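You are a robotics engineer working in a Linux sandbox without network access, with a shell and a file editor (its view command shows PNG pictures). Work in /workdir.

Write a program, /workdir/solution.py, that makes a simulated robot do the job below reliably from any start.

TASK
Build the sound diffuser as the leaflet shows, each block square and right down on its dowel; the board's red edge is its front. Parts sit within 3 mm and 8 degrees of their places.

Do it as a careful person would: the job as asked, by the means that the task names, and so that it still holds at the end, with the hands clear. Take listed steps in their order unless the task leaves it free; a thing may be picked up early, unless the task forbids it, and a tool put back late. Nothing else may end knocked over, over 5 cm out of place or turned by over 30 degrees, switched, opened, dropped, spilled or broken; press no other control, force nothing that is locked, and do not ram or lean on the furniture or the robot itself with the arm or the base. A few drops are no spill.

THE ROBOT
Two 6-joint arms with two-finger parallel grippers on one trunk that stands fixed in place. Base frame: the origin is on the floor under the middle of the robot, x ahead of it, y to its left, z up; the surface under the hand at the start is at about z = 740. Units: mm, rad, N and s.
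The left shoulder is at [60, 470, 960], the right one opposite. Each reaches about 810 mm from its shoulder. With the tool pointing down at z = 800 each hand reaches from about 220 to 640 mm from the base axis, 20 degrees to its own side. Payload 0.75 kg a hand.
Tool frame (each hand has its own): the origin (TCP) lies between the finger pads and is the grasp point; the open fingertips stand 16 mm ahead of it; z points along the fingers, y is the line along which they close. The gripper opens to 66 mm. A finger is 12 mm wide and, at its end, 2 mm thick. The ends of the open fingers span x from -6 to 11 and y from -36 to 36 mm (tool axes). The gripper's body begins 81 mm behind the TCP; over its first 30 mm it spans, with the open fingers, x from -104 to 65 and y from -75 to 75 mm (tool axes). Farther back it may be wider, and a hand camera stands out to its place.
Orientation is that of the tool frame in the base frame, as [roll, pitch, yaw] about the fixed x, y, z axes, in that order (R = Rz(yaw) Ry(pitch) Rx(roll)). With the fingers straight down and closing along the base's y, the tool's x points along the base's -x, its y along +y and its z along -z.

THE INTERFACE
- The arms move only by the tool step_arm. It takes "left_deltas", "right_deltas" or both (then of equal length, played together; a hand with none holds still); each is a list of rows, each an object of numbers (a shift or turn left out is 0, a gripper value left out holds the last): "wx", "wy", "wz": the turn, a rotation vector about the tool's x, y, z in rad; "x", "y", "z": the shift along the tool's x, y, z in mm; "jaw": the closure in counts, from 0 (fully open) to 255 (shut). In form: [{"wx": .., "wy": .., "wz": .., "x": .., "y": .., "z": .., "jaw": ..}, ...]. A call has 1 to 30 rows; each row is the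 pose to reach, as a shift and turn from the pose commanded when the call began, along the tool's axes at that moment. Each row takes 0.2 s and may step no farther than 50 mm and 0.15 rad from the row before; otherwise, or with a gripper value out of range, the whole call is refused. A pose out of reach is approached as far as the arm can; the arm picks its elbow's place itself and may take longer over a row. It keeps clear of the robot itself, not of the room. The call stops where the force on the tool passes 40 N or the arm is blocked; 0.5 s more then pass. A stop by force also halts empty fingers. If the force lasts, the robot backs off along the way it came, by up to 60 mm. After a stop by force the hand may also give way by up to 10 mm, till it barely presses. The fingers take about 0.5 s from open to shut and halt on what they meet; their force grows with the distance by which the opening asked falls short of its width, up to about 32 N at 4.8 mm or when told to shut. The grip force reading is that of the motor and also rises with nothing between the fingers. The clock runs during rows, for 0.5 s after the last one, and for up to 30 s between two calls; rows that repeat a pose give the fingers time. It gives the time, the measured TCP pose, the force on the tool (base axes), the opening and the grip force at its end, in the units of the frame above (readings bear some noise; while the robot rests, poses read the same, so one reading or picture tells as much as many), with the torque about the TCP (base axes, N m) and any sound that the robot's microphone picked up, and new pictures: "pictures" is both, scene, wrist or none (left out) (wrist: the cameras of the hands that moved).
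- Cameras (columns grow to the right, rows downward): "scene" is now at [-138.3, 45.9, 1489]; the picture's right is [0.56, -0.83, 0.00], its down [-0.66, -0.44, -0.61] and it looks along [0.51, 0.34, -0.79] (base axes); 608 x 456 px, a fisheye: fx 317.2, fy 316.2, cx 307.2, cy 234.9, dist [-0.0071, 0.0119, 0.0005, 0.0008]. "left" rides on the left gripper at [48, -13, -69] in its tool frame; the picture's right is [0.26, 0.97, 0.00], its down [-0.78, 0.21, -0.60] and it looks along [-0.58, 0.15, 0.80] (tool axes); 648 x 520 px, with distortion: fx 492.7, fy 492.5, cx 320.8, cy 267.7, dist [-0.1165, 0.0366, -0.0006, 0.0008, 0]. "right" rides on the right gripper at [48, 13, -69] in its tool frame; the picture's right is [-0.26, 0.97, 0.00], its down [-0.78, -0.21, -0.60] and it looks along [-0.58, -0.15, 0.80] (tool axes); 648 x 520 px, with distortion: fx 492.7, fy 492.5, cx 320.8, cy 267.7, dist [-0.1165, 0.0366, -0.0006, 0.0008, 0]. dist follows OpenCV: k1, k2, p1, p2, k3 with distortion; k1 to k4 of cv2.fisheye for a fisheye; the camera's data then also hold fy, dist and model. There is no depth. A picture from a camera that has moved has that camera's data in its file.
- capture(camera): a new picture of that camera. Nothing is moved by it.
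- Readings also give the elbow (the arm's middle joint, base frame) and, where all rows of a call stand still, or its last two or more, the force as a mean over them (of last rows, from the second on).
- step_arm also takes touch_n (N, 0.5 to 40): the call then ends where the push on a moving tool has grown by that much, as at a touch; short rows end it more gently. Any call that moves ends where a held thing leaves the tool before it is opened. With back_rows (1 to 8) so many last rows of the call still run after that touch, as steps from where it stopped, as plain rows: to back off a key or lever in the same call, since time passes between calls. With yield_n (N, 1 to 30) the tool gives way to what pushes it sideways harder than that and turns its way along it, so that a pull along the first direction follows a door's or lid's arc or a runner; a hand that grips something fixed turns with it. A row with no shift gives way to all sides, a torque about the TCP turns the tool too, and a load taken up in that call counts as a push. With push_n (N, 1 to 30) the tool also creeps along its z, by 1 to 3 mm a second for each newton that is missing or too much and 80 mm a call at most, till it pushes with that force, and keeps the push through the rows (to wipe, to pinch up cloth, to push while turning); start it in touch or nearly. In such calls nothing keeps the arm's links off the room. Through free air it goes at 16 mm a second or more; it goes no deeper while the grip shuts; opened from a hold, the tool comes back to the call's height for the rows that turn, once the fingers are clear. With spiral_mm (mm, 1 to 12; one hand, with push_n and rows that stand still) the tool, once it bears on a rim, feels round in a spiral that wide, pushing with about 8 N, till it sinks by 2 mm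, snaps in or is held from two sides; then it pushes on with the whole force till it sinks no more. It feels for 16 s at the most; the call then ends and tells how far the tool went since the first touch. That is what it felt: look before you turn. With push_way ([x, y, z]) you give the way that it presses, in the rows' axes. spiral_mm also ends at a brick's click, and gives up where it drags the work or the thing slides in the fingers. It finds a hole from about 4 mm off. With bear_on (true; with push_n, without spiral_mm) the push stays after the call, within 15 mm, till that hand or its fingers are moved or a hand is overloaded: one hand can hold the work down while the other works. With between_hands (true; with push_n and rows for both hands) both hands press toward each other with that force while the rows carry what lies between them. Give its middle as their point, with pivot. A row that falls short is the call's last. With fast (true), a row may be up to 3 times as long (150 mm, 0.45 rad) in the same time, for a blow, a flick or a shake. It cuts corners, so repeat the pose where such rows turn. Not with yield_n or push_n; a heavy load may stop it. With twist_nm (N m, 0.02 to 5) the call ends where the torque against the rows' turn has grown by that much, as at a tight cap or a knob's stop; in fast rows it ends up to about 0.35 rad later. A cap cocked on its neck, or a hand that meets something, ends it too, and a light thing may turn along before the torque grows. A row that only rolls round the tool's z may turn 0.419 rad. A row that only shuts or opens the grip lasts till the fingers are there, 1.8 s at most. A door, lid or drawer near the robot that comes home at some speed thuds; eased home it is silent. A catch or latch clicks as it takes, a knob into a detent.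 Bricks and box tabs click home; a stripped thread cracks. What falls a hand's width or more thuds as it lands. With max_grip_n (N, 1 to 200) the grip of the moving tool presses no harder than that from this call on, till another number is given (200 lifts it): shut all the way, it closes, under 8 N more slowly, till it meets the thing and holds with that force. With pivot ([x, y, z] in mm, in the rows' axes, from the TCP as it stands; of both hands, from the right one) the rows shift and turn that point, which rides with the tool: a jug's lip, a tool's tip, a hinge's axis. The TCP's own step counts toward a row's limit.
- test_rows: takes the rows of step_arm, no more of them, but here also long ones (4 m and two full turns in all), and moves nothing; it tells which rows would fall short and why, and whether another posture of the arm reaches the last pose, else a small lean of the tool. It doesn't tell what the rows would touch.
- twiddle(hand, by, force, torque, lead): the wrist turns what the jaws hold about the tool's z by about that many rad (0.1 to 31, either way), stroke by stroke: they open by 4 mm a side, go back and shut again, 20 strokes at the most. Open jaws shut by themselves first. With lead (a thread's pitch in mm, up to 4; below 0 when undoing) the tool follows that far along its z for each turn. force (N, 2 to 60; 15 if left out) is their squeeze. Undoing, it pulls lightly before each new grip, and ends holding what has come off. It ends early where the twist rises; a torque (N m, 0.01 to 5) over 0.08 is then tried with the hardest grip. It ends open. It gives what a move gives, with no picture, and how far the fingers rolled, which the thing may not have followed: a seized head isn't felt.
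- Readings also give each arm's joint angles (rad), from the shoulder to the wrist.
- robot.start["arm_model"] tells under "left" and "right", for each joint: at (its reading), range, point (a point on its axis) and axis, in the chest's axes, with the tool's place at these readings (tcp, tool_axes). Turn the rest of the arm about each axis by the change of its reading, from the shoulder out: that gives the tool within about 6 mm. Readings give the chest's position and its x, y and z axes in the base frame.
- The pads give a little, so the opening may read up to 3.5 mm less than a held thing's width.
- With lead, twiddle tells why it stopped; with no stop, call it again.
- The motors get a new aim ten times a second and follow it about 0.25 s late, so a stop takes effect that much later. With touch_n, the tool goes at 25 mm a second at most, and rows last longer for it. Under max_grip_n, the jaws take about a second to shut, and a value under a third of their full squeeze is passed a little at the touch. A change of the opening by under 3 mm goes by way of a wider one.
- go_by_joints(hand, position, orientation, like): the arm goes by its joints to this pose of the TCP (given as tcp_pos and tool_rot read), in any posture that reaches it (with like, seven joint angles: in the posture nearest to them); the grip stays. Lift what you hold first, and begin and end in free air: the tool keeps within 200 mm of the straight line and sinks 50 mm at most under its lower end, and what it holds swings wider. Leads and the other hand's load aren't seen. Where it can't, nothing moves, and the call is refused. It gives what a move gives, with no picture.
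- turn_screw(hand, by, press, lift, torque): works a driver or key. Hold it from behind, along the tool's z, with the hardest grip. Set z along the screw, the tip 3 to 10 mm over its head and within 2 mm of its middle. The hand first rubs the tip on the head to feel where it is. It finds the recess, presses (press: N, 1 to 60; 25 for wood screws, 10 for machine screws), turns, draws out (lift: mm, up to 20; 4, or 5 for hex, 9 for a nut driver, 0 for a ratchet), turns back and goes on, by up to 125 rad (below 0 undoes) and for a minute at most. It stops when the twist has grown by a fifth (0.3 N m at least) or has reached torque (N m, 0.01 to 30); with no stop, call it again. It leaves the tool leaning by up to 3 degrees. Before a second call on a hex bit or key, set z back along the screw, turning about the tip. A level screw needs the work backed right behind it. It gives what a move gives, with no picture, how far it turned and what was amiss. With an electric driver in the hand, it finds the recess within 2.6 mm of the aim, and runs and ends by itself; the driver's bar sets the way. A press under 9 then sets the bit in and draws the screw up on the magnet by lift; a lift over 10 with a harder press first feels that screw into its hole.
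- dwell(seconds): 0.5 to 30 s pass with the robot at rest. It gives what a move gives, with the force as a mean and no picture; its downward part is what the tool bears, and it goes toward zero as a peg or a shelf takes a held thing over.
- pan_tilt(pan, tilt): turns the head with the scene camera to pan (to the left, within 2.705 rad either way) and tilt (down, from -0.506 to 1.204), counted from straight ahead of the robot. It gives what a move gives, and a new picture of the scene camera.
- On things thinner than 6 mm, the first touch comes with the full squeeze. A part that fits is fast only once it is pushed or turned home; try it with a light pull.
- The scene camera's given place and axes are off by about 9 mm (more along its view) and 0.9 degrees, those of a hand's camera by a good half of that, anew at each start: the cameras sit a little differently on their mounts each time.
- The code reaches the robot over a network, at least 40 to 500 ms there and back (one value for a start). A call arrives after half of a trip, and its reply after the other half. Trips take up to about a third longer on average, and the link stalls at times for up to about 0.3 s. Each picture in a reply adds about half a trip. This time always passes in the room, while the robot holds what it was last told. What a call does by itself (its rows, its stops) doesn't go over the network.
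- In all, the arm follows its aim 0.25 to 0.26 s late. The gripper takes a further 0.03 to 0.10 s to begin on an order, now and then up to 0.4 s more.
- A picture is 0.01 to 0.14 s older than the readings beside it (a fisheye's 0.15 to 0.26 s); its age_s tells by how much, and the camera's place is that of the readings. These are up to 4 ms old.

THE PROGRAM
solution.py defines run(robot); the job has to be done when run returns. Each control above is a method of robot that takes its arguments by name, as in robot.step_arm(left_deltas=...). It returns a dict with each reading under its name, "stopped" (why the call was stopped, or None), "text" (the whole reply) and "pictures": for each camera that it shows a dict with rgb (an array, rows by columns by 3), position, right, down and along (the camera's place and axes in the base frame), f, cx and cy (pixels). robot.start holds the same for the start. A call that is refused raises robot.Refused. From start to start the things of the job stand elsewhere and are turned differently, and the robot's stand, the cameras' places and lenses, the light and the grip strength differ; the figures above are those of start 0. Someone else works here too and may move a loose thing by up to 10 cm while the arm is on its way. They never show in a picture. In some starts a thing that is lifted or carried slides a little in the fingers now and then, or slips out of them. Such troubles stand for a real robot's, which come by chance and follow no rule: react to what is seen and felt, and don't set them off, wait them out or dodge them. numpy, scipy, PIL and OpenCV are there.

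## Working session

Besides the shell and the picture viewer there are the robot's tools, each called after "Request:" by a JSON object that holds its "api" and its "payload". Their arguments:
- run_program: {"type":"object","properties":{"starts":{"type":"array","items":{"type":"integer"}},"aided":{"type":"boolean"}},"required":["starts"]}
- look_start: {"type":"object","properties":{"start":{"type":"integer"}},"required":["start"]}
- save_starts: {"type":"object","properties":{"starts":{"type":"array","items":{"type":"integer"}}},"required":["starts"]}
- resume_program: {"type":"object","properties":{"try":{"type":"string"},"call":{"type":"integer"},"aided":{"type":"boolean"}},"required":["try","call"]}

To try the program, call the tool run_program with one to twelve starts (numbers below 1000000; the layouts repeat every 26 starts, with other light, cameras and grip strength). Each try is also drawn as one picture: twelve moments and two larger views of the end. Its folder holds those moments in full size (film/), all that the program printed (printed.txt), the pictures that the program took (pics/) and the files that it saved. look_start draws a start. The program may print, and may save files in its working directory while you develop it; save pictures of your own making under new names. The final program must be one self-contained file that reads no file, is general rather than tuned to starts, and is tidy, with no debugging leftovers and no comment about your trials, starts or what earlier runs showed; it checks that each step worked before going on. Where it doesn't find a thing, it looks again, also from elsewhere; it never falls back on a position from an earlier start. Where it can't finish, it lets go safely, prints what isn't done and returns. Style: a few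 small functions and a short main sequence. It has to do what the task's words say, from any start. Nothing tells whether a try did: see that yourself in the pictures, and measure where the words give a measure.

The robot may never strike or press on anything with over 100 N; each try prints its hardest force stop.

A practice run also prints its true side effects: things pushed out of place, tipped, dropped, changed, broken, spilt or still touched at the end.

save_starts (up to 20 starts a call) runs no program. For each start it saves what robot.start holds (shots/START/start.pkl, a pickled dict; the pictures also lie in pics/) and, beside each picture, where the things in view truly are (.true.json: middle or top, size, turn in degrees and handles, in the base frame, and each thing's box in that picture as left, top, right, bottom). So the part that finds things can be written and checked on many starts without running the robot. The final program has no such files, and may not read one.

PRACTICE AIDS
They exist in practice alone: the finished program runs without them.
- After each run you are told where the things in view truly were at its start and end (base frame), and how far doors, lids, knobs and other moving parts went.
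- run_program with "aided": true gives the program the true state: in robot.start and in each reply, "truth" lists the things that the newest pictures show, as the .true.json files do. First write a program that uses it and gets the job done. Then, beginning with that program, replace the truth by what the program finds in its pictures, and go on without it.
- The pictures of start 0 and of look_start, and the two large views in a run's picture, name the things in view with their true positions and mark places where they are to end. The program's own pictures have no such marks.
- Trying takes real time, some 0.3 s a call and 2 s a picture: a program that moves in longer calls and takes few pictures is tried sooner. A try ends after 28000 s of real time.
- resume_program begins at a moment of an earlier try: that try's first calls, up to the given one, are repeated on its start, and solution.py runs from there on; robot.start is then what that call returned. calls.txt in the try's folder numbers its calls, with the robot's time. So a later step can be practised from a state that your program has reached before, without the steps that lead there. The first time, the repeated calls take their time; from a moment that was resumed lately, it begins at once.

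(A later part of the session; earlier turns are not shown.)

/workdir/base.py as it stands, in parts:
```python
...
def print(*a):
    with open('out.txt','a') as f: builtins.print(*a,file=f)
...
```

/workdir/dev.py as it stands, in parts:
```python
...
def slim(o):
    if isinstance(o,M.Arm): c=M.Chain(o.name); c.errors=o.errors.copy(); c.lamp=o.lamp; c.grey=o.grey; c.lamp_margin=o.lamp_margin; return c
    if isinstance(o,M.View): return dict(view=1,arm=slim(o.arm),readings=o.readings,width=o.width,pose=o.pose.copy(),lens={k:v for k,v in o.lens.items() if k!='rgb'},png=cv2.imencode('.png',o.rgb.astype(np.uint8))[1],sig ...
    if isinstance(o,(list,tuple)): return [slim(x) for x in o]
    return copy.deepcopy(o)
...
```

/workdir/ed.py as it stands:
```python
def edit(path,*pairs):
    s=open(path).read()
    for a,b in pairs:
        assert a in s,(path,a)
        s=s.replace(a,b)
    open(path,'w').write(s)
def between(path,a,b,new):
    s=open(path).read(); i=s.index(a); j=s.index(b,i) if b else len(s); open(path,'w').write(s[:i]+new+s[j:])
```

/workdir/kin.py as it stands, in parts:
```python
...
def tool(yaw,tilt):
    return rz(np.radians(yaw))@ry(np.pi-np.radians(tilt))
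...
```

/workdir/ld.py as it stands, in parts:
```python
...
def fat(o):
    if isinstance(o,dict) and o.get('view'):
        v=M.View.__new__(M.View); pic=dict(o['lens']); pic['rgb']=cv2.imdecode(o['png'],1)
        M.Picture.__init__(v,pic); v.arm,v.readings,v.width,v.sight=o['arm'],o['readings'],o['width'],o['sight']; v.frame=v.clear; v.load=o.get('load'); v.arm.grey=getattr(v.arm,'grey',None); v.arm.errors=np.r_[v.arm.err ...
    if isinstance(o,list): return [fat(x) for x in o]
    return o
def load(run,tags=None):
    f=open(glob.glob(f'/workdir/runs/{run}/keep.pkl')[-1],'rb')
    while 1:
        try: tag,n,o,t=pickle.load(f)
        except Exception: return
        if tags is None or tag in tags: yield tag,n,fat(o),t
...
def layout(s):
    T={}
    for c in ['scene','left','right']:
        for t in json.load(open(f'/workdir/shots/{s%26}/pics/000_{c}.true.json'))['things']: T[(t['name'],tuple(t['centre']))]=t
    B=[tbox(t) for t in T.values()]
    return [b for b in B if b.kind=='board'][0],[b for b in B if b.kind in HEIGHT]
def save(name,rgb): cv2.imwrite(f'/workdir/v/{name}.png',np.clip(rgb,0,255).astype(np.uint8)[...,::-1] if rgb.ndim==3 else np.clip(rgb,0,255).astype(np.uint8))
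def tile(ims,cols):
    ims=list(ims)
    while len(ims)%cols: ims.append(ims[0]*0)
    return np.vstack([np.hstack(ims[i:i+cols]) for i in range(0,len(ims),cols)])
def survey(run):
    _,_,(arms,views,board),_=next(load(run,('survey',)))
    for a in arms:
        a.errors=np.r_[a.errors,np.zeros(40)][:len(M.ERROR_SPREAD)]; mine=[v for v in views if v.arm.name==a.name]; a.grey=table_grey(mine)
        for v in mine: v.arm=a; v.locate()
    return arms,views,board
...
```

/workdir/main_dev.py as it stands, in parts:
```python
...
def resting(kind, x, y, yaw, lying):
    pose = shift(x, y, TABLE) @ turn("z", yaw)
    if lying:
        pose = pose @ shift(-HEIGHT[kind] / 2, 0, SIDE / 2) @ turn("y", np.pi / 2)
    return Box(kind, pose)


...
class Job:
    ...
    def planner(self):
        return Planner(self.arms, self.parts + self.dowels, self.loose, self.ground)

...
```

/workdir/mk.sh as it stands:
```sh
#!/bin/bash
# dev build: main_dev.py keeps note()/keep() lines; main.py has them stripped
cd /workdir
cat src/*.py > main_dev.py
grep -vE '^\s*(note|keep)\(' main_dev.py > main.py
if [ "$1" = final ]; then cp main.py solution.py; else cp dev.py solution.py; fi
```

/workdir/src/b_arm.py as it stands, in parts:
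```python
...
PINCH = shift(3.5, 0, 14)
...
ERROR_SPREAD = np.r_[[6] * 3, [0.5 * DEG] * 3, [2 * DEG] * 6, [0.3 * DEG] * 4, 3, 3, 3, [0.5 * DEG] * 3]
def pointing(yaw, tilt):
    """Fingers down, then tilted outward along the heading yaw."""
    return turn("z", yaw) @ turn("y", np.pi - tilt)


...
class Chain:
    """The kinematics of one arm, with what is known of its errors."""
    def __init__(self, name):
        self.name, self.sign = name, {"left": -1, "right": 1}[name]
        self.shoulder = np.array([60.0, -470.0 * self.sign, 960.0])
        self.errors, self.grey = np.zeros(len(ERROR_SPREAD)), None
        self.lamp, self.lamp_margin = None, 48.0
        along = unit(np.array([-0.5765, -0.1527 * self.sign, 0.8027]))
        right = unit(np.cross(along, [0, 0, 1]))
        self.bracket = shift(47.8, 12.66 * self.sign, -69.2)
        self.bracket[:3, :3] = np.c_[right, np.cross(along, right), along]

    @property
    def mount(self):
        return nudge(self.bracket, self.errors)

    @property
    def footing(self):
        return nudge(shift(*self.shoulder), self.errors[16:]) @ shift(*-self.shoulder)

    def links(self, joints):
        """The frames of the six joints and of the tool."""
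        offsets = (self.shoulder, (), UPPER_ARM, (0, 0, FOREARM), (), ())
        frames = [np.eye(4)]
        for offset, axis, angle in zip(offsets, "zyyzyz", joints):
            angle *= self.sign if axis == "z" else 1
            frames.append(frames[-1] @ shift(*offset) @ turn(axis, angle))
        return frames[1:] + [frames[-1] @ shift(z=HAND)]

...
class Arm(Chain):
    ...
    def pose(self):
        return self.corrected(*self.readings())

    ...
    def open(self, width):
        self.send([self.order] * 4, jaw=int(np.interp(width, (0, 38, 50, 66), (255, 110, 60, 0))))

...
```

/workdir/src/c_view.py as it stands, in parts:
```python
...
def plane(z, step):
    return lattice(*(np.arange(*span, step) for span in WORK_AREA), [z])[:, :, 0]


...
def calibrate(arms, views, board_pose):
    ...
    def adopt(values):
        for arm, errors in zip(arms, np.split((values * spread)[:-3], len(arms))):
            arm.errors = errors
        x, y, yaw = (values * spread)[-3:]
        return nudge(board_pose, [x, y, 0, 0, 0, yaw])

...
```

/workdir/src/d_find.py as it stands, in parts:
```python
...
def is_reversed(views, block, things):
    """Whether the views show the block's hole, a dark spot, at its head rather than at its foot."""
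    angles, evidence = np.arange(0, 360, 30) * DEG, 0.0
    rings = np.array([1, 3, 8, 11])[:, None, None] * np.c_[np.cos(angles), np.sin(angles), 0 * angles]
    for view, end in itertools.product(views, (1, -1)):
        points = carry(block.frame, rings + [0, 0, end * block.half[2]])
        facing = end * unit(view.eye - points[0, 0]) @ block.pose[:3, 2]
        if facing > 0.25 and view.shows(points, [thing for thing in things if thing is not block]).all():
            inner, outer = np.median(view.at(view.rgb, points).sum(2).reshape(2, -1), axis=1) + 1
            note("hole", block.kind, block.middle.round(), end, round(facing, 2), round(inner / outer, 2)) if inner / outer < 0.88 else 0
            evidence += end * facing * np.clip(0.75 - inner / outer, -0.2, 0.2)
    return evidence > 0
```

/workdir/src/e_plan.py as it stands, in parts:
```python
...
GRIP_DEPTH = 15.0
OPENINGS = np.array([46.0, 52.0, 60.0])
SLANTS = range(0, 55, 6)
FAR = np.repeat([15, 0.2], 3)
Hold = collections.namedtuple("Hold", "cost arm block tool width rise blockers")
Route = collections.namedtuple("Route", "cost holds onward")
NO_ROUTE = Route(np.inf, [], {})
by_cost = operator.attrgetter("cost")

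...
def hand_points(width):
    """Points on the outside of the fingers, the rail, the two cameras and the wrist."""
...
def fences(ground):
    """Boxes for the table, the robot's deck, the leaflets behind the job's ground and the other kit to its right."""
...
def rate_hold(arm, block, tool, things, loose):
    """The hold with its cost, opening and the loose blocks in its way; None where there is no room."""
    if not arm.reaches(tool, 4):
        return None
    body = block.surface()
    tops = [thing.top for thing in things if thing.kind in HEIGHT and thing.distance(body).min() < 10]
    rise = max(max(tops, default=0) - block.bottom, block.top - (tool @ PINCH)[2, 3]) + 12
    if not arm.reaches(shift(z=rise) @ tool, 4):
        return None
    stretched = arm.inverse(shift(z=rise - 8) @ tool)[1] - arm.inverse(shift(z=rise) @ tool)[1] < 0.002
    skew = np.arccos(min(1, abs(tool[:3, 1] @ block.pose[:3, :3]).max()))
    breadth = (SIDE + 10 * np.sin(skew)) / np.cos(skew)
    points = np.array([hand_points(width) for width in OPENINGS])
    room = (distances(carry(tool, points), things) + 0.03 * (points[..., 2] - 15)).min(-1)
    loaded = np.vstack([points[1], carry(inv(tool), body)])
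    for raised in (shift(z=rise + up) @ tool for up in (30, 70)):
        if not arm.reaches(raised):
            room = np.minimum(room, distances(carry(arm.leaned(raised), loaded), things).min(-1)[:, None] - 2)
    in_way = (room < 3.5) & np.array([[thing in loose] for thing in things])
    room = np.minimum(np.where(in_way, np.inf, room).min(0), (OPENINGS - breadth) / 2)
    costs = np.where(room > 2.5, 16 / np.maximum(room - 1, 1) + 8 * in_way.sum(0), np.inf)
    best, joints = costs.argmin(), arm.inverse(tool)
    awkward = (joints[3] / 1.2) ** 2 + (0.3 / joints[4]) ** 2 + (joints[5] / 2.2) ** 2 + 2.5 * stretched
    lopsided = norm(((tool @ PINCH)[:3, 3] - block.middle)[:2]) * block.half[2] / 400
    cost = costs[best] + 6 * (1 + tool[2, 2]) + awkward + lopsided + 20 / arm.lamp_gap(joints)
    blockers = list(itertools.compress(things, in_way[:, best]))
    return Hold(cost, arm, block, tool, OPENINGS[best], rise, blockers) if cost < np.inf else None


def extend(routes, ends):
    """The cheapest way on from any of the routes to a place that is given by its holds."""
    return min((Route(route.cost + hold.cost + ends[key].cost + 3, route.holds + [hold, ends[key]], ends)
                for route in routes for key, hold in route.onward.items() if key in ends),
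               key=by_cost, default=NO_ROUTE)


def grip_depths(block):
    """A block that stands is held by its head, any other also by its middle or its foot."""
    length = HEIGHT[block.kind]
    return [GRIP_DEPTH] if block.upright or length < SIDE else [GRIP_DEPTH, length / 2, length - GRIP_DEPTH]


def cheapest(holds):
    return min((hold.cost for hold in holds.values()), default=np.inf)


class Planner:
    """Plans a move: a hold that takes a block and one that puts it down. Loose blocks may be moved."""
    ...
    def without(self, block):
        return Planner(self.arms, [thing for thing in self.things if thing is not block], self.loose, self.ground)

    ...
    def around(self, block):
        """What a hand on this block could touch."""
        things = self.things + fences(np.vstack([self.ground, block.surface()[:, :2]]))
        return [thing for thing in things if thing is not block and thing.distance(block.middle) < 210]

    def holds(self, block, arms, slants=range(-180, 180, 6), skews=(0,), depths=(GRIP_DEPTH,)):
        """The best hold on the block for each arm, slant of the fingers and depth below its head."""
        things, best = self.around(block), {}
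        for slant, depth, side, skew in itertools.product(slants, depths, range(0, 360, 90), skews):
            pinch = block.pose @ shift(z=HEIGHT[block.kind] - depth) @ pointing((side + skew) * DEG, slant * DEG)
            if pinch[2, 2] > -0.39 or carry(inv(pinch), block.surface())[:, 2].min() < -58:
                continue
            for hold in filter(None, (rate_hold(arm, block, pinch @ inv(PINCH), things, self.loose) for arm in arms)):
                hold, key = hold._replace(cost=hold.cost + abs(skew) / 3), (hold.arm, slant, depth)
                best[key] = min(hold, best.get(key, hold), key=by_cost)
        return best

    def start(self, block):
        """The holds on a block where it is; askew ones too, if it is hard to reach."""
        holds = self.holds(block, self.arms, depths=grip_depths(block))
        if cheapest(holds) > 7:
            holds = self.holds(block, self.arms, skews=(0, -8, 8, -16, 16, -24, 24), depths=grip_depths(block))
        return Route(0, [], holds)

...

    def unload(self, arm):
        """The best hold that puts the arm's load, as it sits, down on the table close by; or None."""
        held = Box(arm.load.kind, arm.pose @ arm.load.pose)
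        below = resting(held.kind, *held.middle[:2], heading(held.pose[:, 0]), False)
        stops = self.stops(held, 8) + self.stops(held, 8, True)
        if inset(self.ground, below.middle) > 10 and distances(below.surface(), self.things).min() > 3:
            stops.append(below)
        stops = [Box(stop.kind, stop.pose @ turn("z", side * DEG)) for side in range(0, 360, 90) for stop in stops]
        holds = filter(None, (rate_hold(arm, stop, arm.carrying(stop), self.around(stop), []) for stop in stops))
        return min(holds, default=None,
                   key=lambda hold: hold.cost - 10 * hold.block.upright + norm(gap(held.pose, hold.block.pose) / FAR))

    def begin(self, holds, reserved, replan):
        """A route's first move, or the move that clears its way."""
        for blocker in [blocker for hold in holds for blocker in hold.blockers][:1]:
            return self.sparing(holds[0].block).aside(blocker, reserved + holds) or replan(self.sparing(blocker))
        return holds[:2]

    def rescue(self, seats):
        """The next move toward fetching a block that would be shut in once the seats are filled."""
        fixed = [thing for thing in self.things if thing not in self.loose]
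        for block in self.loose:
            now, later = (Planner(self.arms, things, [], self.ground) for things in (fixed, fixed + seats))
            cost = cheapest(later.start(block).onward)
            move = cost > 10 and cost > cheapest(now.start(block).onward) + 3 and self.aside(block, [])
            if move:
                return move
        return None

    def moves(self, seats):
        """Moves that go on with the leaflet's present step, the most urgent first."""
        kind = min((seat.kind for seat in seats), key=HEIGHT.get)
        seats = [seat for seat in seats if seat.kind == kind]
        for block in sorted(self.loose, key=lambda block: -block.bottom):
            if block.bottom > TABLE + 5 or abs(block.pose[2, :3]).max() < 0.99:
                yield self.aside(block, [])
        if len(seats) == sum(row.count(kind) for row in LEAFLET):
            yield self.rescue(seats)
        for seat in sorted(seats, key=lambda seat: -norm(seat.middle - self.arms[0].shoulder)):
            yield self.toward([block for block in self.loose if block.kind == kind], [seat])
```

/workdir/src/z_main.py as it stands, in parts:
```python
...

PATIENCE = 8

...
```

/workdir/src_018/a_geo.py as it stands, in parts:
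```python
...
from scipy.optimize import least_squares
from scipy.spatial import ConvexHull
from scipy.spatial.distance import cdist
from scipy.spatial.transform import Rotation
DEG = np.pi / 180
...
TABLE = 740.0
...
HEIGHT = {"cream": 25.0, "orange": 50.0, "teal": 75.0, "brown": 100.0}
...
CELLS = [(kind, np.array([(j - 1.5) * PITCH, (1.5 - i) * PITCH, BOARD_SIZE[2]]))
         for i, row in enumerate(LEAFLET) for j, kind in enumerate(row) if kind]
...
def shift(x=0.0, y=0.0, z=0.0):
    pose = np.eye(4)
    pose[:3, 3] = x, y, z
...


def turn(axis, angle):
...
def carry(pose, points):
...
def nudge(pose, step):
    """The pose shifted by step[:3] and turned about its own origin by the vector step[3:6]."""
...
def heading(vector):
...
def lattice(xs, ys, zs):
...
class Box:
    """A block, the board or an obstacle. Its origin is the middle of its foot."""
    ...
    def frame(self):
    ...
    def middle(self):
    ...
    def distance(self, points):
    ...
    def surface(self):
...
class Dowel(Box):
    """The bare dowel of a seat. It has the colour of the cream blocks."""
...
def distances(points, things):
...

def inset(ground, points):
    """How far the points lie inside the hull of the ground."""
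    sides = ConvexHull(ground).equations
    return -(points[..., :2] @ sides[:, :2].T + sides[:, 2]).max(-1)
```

View /workdir/v/grounds.png

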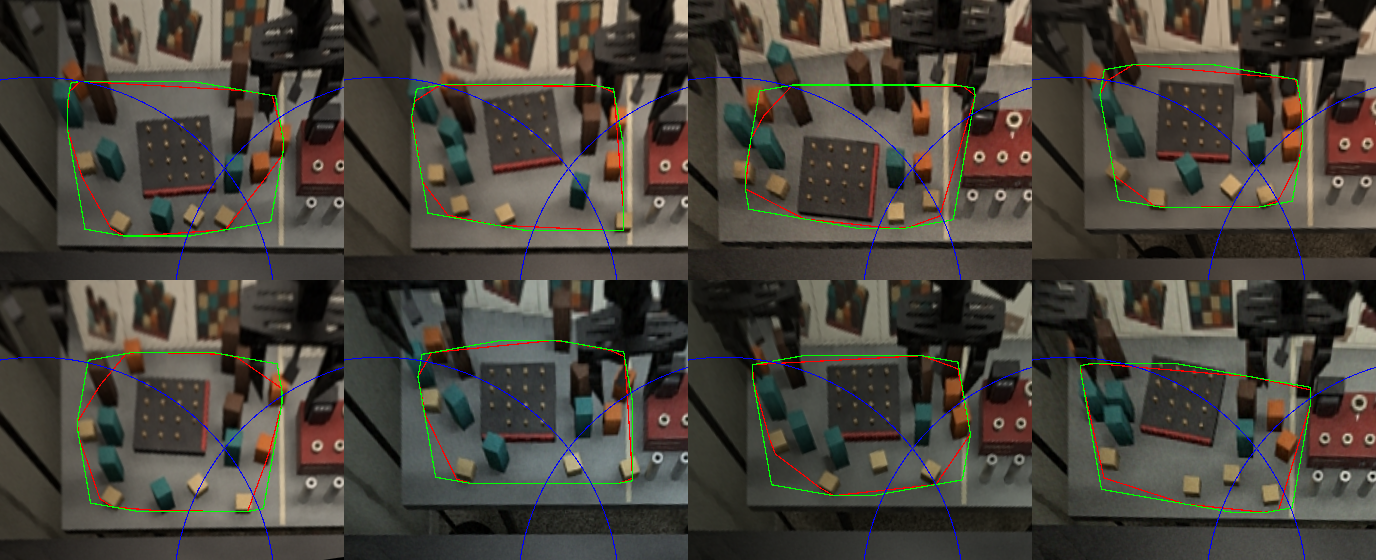

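```bash
cd /workdir && cp -r src src_021 && python3 - <<'E'
from ed import *
edit('src/a_geo.py',("from scipy.spatial import ConvexHull\n",""))
between('src/a_geo.py','def inset(',None,'''def inset(ground, points):
    """How far the points lie inside the ground's bounding box, however the table may be turned."""
    angles = np.add.outer((-6, 0, 6), range(0, 360, 90)).ravel() * DEG
    ways = np.array([np.cos(angles), np.sin(angles)])
    return ((ground @ ways).max(0) - points[..., :2] @ ways).min(-1)


''')
edit('src/b_arm.py',("""        self.errors, self.grey = np.zeros(len(ERROR_SPREAD)), None
        self.lamp, self.lamp_margin = None, 48.0
""","""        self.grey, self.lamp, self.lamp_margin = None, None, 48.0
"""))
between('src/b_arm.py','''
    @property
    def mount(''','    def links(','''        self.adopt(np.zeros(len(ERROR_SPREAD)))

    def adopt(self, errors):
        self.errors, self.mount = errors, nudge(self.bracket, errors)
        self.footing = nudge(shift(*self.shoulder), errors[16:]) @ shift(*-self.shoulder)

''')
edit('src/c_view.py',("            arm.errors = errors\n","            arm.adopt(errors)\n"))
edit('dev.py',("c.errors=o.errors.copy();","c.adopt(o.errors.copy());"))
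edit('ld.py',("v.arm.errors=np.r_[v.arm.errors,np.zeros(40)][:len(M.ERROR_SPREAD)];","fat(v.arm);"),("    if isinstance(o,list):","    if isinstance(o,M.Chain): o.adopt(np.r_[o.errors,np.zeros(40)][:len(M.ERROR_SPREAD)])\n    if isinstance(o,list):"),("a.errors=np.r_[a.errors,np.zeros(40)][:len(M.ERROR_SPREAD)]; ",""))
edit('src/e_plan.py',('''Route = collections.namedtuple("Route", "cost holds onward")
NO_ROUTE = Route(np.inf, [], {})
''','''Route = collections.namedtuple("Route", "cost holds")
NO_ROUTE = Route(130, [])
'''),('''SLANTS = range(0, 55, 6)
''','''LEAST_COST, MOVE_COST, BLOCKER_COST, DETOUR_COST = 2, 3, 8, 25
'''),('''Hold = collections''','''# A grip: the fingers' slant to the block's axis, and how far below its head they pinch it.
Grip = collections.namedtuple("Grip", "arm slant depth")
Hold = collections'''),("8 * in_way.sum(0)","BLOCKER_COST * in_way.sum(0)"))
between('src/e_plan.py','def extend(','def grip_depths','')
between('src/e_plan.py','    def holds(self','    def unload(','''    def hold(self, block, grip, things, skews=(0,)):
        """The best hold on the block with this grip, or None."""
        holds = []
        for side, skew in itertools.product(range(0, 360, 90), skews):
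            pinch = block.pose @ shift(z=HEIGHT[block.kind] - grip.depth)
            pinch = pinch @ pointing((side + skew) * DEG, grip.slant * DEG)
            if pinch[2, 2] < -0.39 and carry(inv(pinch), block.surface())[:, 2].min() > -58:
                hold = rate_hold(grip.arm, block, pinch @ inv(PINCH), things, self.loose)
                holds += [hold._replace(cost=hold.cost + abs(skew) / 3)] if hold else []
        return min(holds, key=by_cost, default=None)

    def holds(self, block, arms, slants=range(-180, 180, 6), skews=(0,)):
        """The holds on the block by their grips, the cheapest first."""
        things, grips = self.around(block), itertools.starmap(Grip, itertools.product(arms, slants, grip_depths(block)))
        holds = {grip: hold for grip in grips if (hold := self.hold(block, grip, things, skews))}
        return dict(sorted(holds.items(), key=lambda item: item[1].cost))

    def first_holds(self, block):
        """The holds on a block where it is; askew ones too, if it is hard to reach."""
        holds = self.holds(block, self.arms)
        return holds if cheapest(holds) < 7 else self.holds(block, self.arms, skews=range(-24, 25, 8))

    def link(self, holds, place, limit):
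        """The cheapest pair of one of the holds and a like hold on the place, if under the limit."""
        best, things = Route(limit, []), self.around(place)
        for grip, hold in holds.items():
            other = hold.cost + LEAST_COST < best.cost and self.hold(place, grip, things)
            if other and hold.cost + other.cost < best.cost:
                best = Route(hold.cost + other.cost, [hold, other])
        return best

    def stops(self, kind):
        """Ways to put a block down on the table, with their costs and the loose blocks in their way."""
        grid = plane(TABLE + 10, 12)
        grid = grid[inset(self.ground, grid) > 22]
        fixed = [thing for thing in self.things if thing not in self.loose] + fences(self.ground)[1:]
        grid = grid[distances(grid, fixed).min(0) > 36]
        costs = 8 - distances(grid, self.things + fixed).min(0).clip(0, 75) / 15 - inset(self.ground, grid).clip(0, 60) / 20
        spots, stops = [], []
        for cost, spot in sorted(zip(costs, grid), key=operator.itemgetter(0)):
            if all(norm(spot - other) > 35 for _, other in spots):
                spots.append((cost, spot))
        for (cost, spot), lying in itertools.product(spots, (False, True)):
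            for yaw in range(0, 360, 45) if lying else (0, -30, 30):
                stop = resting(kind, *spot[:2], heading(spot - self.arms[0].shoulder) + yaw * DEG, lying)
                body = stop.surface()
                if distances(body, fixed).min() > 10 and inset(self.ground, body).min() > -5:
                    blockers = list(itertools.compress(self.things, distances(body, self.things).min(1) < 12))
                    stops.append((cost + BLOCKER_COST * len(blockers) + DETOUR_COST * lying, stop, blockers))
        return sorted(stops, key=operator.itemgetter(0))

    def anywhere(self, cost):
        """Stand-ins for the holds with which a block would go on from a stop, the left hand's preferred."""
        return {Grip(arm, slant, GRIP_DEPTH): Hold(cost + extra + (slant / 30) ** 2, *[None] * 5, [])
                for arm, extra in zip(self.arms, (0, 8)) for slant in (0, 12, 24, 36, -36, 48, -48)}

    def route(self, block, ends, best, reserved=()):
        """The cheapest route by a stop on the table, clear of the reserved holds, if it beats the best."""
        starts, others = self.first_holds(block), self.without(block)
        taken = [np.vstack([carry(hold.tool, hand_points(hold.width)), hold.block.surface()])
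                 for hold in reserved if hold.block]
        for cost, stop, blockers in others.stops(block.kind):
            left = best.cost - cost - MOVE_COST
            if left < cheapest(starts) + cheapest(ends) + 2 * LEAST_COST:
                break
            if any(stop.distance(points).min() < 14 for points in taken):
                continue
            first = others.link(starts, stop, left - cheapest(ends) - LEAST_COST)
            if first.holds and (second := others.link(ends, stop, left - first.cost)).holds:
                first.holds[1].blockers.extend(blockers)
                best = Route(cost + MOVE_COST + first.cost + second.cost, first.holds + second.holds[::-1])
        return best

    def toward(self, seat):
        """The next move toward filling the seat, or None."""
        blocks, best = [block for block in self.loose if block.kind == seat.kind], NO_ROUTE
        ends = {block: {grip: hold._replace(cost=hold.cost + (grip.slant / 20) ** 2)
                        for grip, hold in self.without(block).holds(seat, self.arms[:1], range(0, 55, 6)).items()}
                for block in blocks}
        for block in blocks:
            if (direct := self.link(ends[block], block, best.cost)).holds:
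                best = Route(direct.cost, direct.holds[::-1])
        for block in blocks if best.cost > 13 else []:
            best = self.route(block, ends[block], best)
        return self.begin(best.holds, [], lambda planner: planner.toward(seat))

    def aside(self, block, reserved):
        """The next move toward setting the block down somewhere handy, clear of the reserved holds."""
        holds = self.route(block, self.anywhere(0), NO_ROUTE, reserved).holds[:2]
        return self.begin(holds, reserved, lambda planner: planner.aside(block, reserved))

''')
edit('src/e_plan.py',("stops = self.stops(held, 8) + self.stops(held, 8, True)","stops = [stop for _, stop, blockers in self.stops(held.kind) if not blockers]"),
("later.start(block).onward","later.first_holds(block)"),("now.start(block).onward","now.first_holds(block)"),
("""        for seat in sorted(seats, key=lambda seat: -norm(seat.middle - self.arms[0].shoulder)):
            yield self.toward([block for block in self.loose if block.kind == kind], [seat])
""","""        yield from map(self.toward, sorted(seats, key=lambda seat: -norm(seat.middle - self.arms[0].shoulder)))
"""))
E
./mk.sh; cat > simplan.py <<'E'
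from ld import *
import time
LP=pickle.load(open('lamps.pkl','rb')); L0=pickle.load(open('lamp115.pkl','rb'))
def scatter(b,others,ground,rng):
    while 1:
        p=rng.uniform(ground.min(0)-10,ground.max(0)+10); ly=rng.random()<.7; x=resting(b.kind,*p,rng.uniform(0,7),ly)
        if not ly and rng.random()<.3: x.pose=x.frame@turn('x',np.pi)@shift(z=-x.half[2])
        if inset(ground,x.middle)>-10 and distances(carry(x.frame,lattice(*[np.linspace(-1,1,7)]*3).reshape(-1,3)*x.half),others+fences(ground)[1:]).min()>2: return x
def shove(b,others,ground,rng):
    for _ in range(200):
        x=Box(b.kind,nudge(b.pose,np.r_[rng.uniform(-75,75,2),0,0,0,rng.uniform(-.5,.5)]))
        if inset(ground,x.middle)>0 and distances(x.surface(),others+fences(ground)[1:]).min()>12: return x
    return b
def play(s,arms,board,B,seats,seated,ground,drops,rng):
    out=[]; when=rng.integers(0,15)
    while seats and len(out)<60:
        if len(out)==when and s>=26: i=rng.integers(len(B)); B[i]=shove(B[i],B[:i]+B[i+1:]+[board],ground,rng)
        P=Planner(arms,B+[board]+seated+[Dowel(x) for x in seats],B,ground)
        mv=next(filter(None,P.moves(seats)),None)
        if not mv: break
        a,b=mv; B.remove(a.block); sk=np.arccos(min(1,abs(a.tool[:3,1]@a.block.pose[:3,:3]).max()))/DEG; ins=b.block in seats; k=a.block.kind[0]
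        if rng.random()<drops: x=scatter(a.block,B+[board],ground,rng); B.append(x); out.append(f'DROP{k}({x.middle[0]:.0f},{x.middle[1]:.0f},{x.pose[2,2]:.0f})'); continue
        t=round(np.arccos(min(1,-b.tool[2,2]))/DEG)
        out.append((k.upper() if ins else k+a.arm.name[0])+(f'{t}' if t>30 else '')+'_'*(not b.block.upright)+(f's{sk:.0f}' if abs(sk)>1 else '')+(f'({a.cost:.0f},{b.cost:.0f})' if max(a.cost,b.cost)>11.5 else ''))
        if ins: seats.remove(b.block); seated.append(b.block)
        else: B.append(b.block)
    if seats: out.append('FAIL'); pickle.dump([arms,board,B,seats,seated,ground],open(f'/tmp/st{s}.pkl','wb'))
    return f'n{len(out)} '+' '.join(out)
def sim(s,drops=0):
    board,B=layout(s); arms=[Chain('left'),Chain('right')]; arms[0].lamp=L0+LP[s%26][0]-L0[0]+[35*(s%26==15),0,0]; arms[0].lamp_margin=25; t=time.time(); r=np.random.default_rng(s)
    if s>=26:
        arms[0].lamp[:,:2]+=r.normal(0,12,2); m=nudge(board.pose,r.normal(0,[4,4,0,0,0,.01]))@inv(board.pose)
        for a in arms: a.adopt(r.normal(0,.6*ERROR_SPREAD))
        for b in B+[board]: b.pose=m@b.pose
    ground=np.vstack([b.surface() for b in B+[board]])[:,:2]
    o=play(s,arms,board,B,[Box(k,board.pose@shift(*p)) for k,p in CELLS],[],ground,drops,r)
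    return f'{s} {time.time()-t:.0f}s '+o
if __name__=='__main__':
    import multiprocessing as mp
    for r in mp.Pool(2).imap(functools.partial(sim,drops=float(sys.argv[1])),[int(a) for a in sys.argv[2:] if int(a)%26!=23]): print(r,flush=True)
E
OMP_NUM_THREADS=1 timeout 570 python3 simplan.py 0 $(seq 26 51)
```

```text
26 25s n22 br C36 C C tl C bl O or O bl36 O36 T T T T B B br B br48 B
27 17s n21 C C C C or O ol O br ors8 O T T T T B B br B br60s8 B
28 15s n21 C C C bl cl36 C O O or O T T T bl T B36 B br36 B br60s8 B
29 13s n19 C C C C O ol O ol O T T T T B B36 br B br42 B
30 13s n19 C C C cr C O O or O T T T T B36 B42 br48 B br48s8 B
31 12s n19 C C C tl C O or O ol O T T T T B B B br B
32 11s n19 C C C C O O or O T T T bl T B B br B br48 B
33 21s n21 C42 C C C or O or O bl O bl60s16(12,6) T T T tr T B B B br48s8 B
34 17s n20 br C C C cr C O O or O T T T T B B br42 B br48 B
35 11s n19 C C C C O or O or O T T T T B B br B br42 B
36 15s n21 C42 C C tl C or O ol O or O T T T T B B br B br42 B
37 20s n20 br C C C C O or O bl O42 T T T T B B br B bl54 B
38 18s n20 br C36 C C C or O O or O T T T T B B br B br42 B
39 12s n19 C C C C O or O or O bl54s8 T T T T B B B br54s8 B
40 10s n18 C C C C O or O ols8 O T T T T B B B36 br B
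41 20s n22 C C C tl cl42 C O or O tl bl O T T T T B B br B br54 B
42 10s n18 C C C C O O or O T T T T B B br B br42 B
43 15s n19 C C C C36(13,10) or O bl O or O T T T T B B B42 br B
44 12s n19 C C C C O O or O T T T T bl42 B B br B br36 B
45 20s n21 C C C cl C O or O bl ors8 O T T T T B B42 br36s16 B bl54s16 B
46 15s n20 C36 C C tl C O or O or O T T T T B B36 br B br48 B
47 20s n19 br C36 C C C O or O O T T T T B B br B br54s16 B
48 13s n20 C C C tl C O O or O T T T tl T B B br B br48 B
50 23s n21 bl42 C42 C C tl C O or O tl O T T T T B B br B br48s8 B
51 11s n18 C C C C O O36 or O T T T T B B36 br B br48 B
```

```bash
cd /workdir && python3 - <<'E'
from ed import *
edit('src/e_plan.py',("""            best = self.route(block, ends[block], best)
""","""            best = self.route(block, ends[block], best)
            best = self.route(block, self.anywhere(cheapest(ends[block]) + DETOUR_COST), best)
"""),("""        starts, others = self.first_holds(block), self.without(block)
""","""        if best.cost < cheapest(ends) + MOVE_COST + 3 * LEAST_COST:
            return best
        starts, others = self.first_holds(block), self.without(block)
"""),("for block in blocks if best.cost > 13 else []:","for block in blocks:"))
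E
./mk.sh; OMP_NUM_THREADS=1 timeout 570 python3 simplan.py 0.15 $(seq 26 51)
```

```text
26 113s n33 br C36 C C tl C bl O DROPo(476,262,0) DROPb(431,352,0) O36 tl ol_ or48 O T T DROPt(424,-67,-1) T tr_ tl54 T DROPb(601,324,0) br B br48 B bl_ br42 B bl_ bl48 B
27 59s n28 C DROPc(493,348,1) C C C or O ol O ors16 O T T DROPt(330,238,0) T tl48 DROPt(361,133,-1) DROPt(551,284,-1) tl54_ DROPt(473,-62,1) T B br B br B br60s8 B
28 68s n27 C C C bl cl36 C O or O or DROPo(307,-25,0) or_ ol48 O T T T bl DROPt(274,153,0) tl54 T B36 B br36 B br60s8 B
29 56s n27 C C DROPc(282,9,0) C DROPt(354,-106,0) cl42 C O ol O ol O T T T tr66 T B B36 br B DROPb(332,142,-1) DROPb(599,-34,0) DROPb(285,205,-1) bl48_ bl48 B
30 46s n25 C C C DROPc(475,338,0) tl cl_ C42(5,13) O O or O T T DROPt(499,328,0) T tl60 T B42 br42 B br48 DROPb(486,357,1) B br48s8 B
31 17s n19 C C C tl C O or O ol O T T T T B B B br B
32 23s n21 C C C C O O DROPo(634,110,0) ol_ ol48 O T T T bl T B B br B br48 B
33 26s n23 C42 C C C or O or O bl O bl60s16(12,6) T T T tr T DROPb(362,-79,0) B B br54 B br48s8 B
34 16s n21 br C C C cr C DROPo(488,-15,1) O O or O T T T T B B br42 B br48 B
35 19s n11 C C C C DROPo(369,82,0) or O or DROPo(630,55,0) O42 FAIL
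36 13s n21 C42 C C tl C or O ol O or O T T T T B B br B br42 B
37 78s n28 DROPb(301,43,0) C C C C O or DROPo(389,42,0) bl O42 tl ol60 O T DROPt(349,106,0) T T br bl60 tl66 T B B br DROPb(682,140,1) DROPb(352,337,1) B FAIL
38 129s n36 br DROPc(519,8,1) C36 C DROPc(420,104,0) C tl DROPc(344,-135,0) DROPc(574,341,0) cl_s16 C42(5,13) or O DROPo(337,219,0) or O ol54 O DROPt(354,82,-1) T DROPt(616,405,1) DROPt(360,272,0) T tl54 T tl42_ tl48 DROPt(401,66,0) tl48 T B B br B br B
39 18s n20 C C C C O or O or O bl54s8 T T T T B DROPb(628,333,1) B B br54s8 B
40 64s n23 C C C C O or O ols8 O T DROPt(308,-58,1) T T T B B B36 DROPb(350,274,0) bl_ DROPb(297,194,0) bl_ bl48 B
41 185s n37 C C DROPc(547,7,0) tl DROPc(544,-117,1) or br crs24(12,2) C bl tl bl cr_s24(16,2) DROPc(269,204,0) cl_ DROPc(507,257,0) bl cl_ C54(3,17) O or O DROPt(550,330,0) O T T T tl36s8 T DROPb(272,89,0) B B br54 B br_ br54 B
42 53s n25 C C C DROPc(325,202,0) cl_ C42(5,13) O DROPo(607,85,0) or O ol_s8(13,3) O42(5,12) T T T T B DROPb(336,-109,0) br B br36 B DROPb(460,350,0) bl42 B
43 75s n27 C DROPc(556,322,0) DROPc(347,358,0) tl cl C tl cl42 C ol tl cl_ C42(5,14) O or O or O T T T T B B B42 br B
44 5s n6 C DROPc(334,-133,1) C DROPc(653,-4,-1) C FAIL
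```

```bash
cd /workdir && cat > t1.py <<'E'
from ld import *
ims=[]
for s in sys.argv[1:]:
    arms,board,loose,seats,seated,ground=fat(pickle.load(open(f'/tmp/st{s}.pkl','rb')))
    P=Planner(arms,[board]+loose+seated+[Dowel(s) for s in seats],loose,ground)
    kind=min((s.kind for s in seats),key=HEIGHT.get)
    f=lambda H:' '.join(f"{k[0].name[0]}{k[1]}/{k[2]:.0f}:{h.cost:.0f}" for k,h in list(H.items())[:8])
    for x in seats:
        if x.kind==kind: print(s,'seat',x.middle,f(P.holds(x,arms[:1],range(0,55,6))))
    for b in loose:
        if b.kind==kind: print(b.middle,b.pose[:3,2],f(P.first_holds(b)),'| free:',f(Planner(arms,[],[],ground).first_holds(b)),ground.max(0))
    g=lattice(np.arange(780,200,-2),np.arange(480,-220,-2),[745])[:,:,0]; im=np.zeros(g.shape)+60*(inset(ground,g)>0)[...,None]
    for b in [board]+loose+seated: im[b.distance(g+[0,0,b.middle[2]-745])==0]=dict(board=(110,110,110),cream=(230,220,160),orange=(230,120,30),teal=(30,160,150),brown=(130,70,40))[b.kind]
    ims.append(im)
save('fails',tile(ims,len(ims)))
E
python3 t1.py 35 37 44
```

```text
35 seat [435.59  98.98 783.  ] l0/15:3 l6/15:3 l12/15:3 l18/15:4 l24/15:4 l30/15:5 l36/15:6 l42/15:7
[630.35  55.16 759.  ] [-1.    0.01  0.  ]  | free: l-42/15:5 l42/15:6 l-36/15:6 [654.85 332.19]
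37 seat [533.14 154.94 808.  ] l18/15:3 l24/15:4 l30/15:5 l6/15:5 l36/15:5 l12/15:6 l42/15:7 l48/15:8
[681.58 140.42 790.  ] [0. 0. 1.]  | free: l42/15:4 l48/15:5 l-42/15:5 l-48/15:5 l54/15:6 l-54/15:6 l-60/15:7 l60/15:7 [737.32 402.08]
44 seat [464.47 158.29 770.5 ] l0/15:4 l6/15:4 l12/15:5 l18/15:5 l24/15:6 l30/15:7 l36/15:15 l42/15:16
[652.91  -4.36 752.5 ] [-0.  0. -1.]  | free:  [695.36 387.97]
```

View /workdir/v/fails.png

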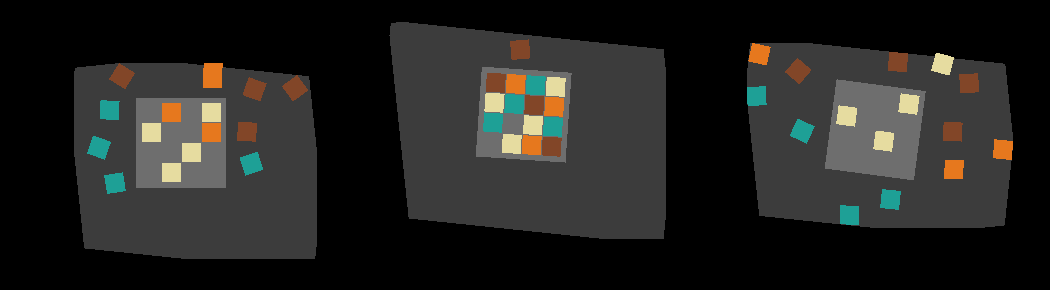

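```bash
cd /workdir && sed -i 's/if inset(ground,x.middle)>0 and distances(x.surface(),others+fences(ground)\[1:\]).min()>12/if inset(ground,x.middle)>-10 and distances(x.surface(),others).min()>8/' simplan.py && python3 - <<'E'
from ed import *
edit('src/d_find.py',('''    """Whether the views show the block's hole, a dark spot, at its head rather than at its foot."""''','''    """Whether the block's hole shows at its head. It is dark from above, and bright in a side face."""'''),
("if inner / outer < 0.88 else 0","if inner / outer < 0.88 or abs(block.pose[2, 2]) < 0.7 else 0"),
("""            evidence += end * facing * np.clip(0.75 - inner / outer, -0.2, 0.2)
""","""            odd = 0.75 - inner / outer if abs(block.pose[2, 2]) > 0.7 else abs(inner / outer - 1) - 0.13
            evidence += end * facing ** 2 * np.clip(odd, -0.2, 0.2)
"""))
edit('src/f_job.py') 
edit('src/z_main.py',("PATIENCE = 8","PATIENCE = 10"))
E
./mk.sh; cat > t4.py <<'E'
import re,glob,pickle,numpy as np
# blocks moved by others
for d in sorted(glob.glob('runs/01[6-9]*')+glob.glob('runs/02[1-9]*')):
    try: L=pickle.load(open(d+'/rec.pkl','rb'))
    except Exception: continue
    print(d[5:],[l.split('] ')[0][1:]+l.split('TROUBLE')[1][:34].rstrip() for l in open(d+'/out.txt') if 'TROUBLE' in l and ('moved' in l or 'where' in l)][:2],end='; ')
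E
python3 t4.py; OMP_NUM_THREADS=1 python3 simplan.py 0 $(seq 52 155) > sim1.txt 2>&1; grep -E "FAIL|Error" sim1.txt; wc -l sim1.txt
```

```text
016_start10 []; 016_start3 []; 016_start5 []; 017_start10 []; 017_start12 []; 017_start3 []; 017_start5 []; 018_start104 []; 018_start105 ['204 584s a cream block is not where it was']; 018_start106 ['870 1956s a teal block is not where it was']; 018_start107 []; 018_start108 []; 018_start116 ['197 497s a cream block is not where it was']; 019_start115 ['1442 3668s a block has been moved', '1665 4248s a block has been moved']; 019_start119 ['180 457s a cream block is not where it was', '1848 4757s a block has been moved']; 019_start120 ['264 668s it found no way there; nothing mo', '265 669s it found no way there; nothing mo']; 019_start123 ['1280 3461s it found no way there; nothing mo', '1281 3462s it found no way there; nothing mo']; 019_start126 ['449 1154s it found no way there; nothing mo', '450 1155s it found no way there; nothing mo']; 019_start128 ['367 819s a block has been moved']; 019_start129 ['309 744s it found no way there; nothing mo', '310 745s it found no way there; nothing mo']; 021_start1002 []; 021_start1005 []; 021_start1006 []; 021_start115 []; 021_start119 []; 021_start128 []; 
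Still running in the background as job /tmp/bash_jobs.1000/2379f4e654dd (pid 8292).
```

```bash
cd /workdir; grep -E "FAIL|Error" sim1.txt; wc -l sim1.txt; awk '{print $3}' sim1.txt | sort | uniq -c | xargs; python3 t1.py $(grep FAIL sim1.txt | cut -d' ' -f1) | cut -c1-220
```

```text
100 sim1.txt
2 n17 11 n18 15 n19 30 n20 31 n21 10 n22 1 n23Traceback (most recent call last):
  File "/workdir/t1.py", line 15, in <module>
    save('fails',tile(ims,len(ims)))
                 ~~~~^^^^^^^^^^^^^^
  File "/workdir/ld.py", line 34, in tile
    while len(ims)%cols: ims.append(ims[0]*0)
          ~~~~~~~~^~~~~
ZeroDivisionError: integer modulo by zero
```

```bash
cd /workdir; ./mk.sh; (OMP_NUM_THREADS=1 nice -n 19 python3 dry.py 0.15 $(seq 27 46) > dry1.txt 2>&1 &)
```

```text
(no output)
```

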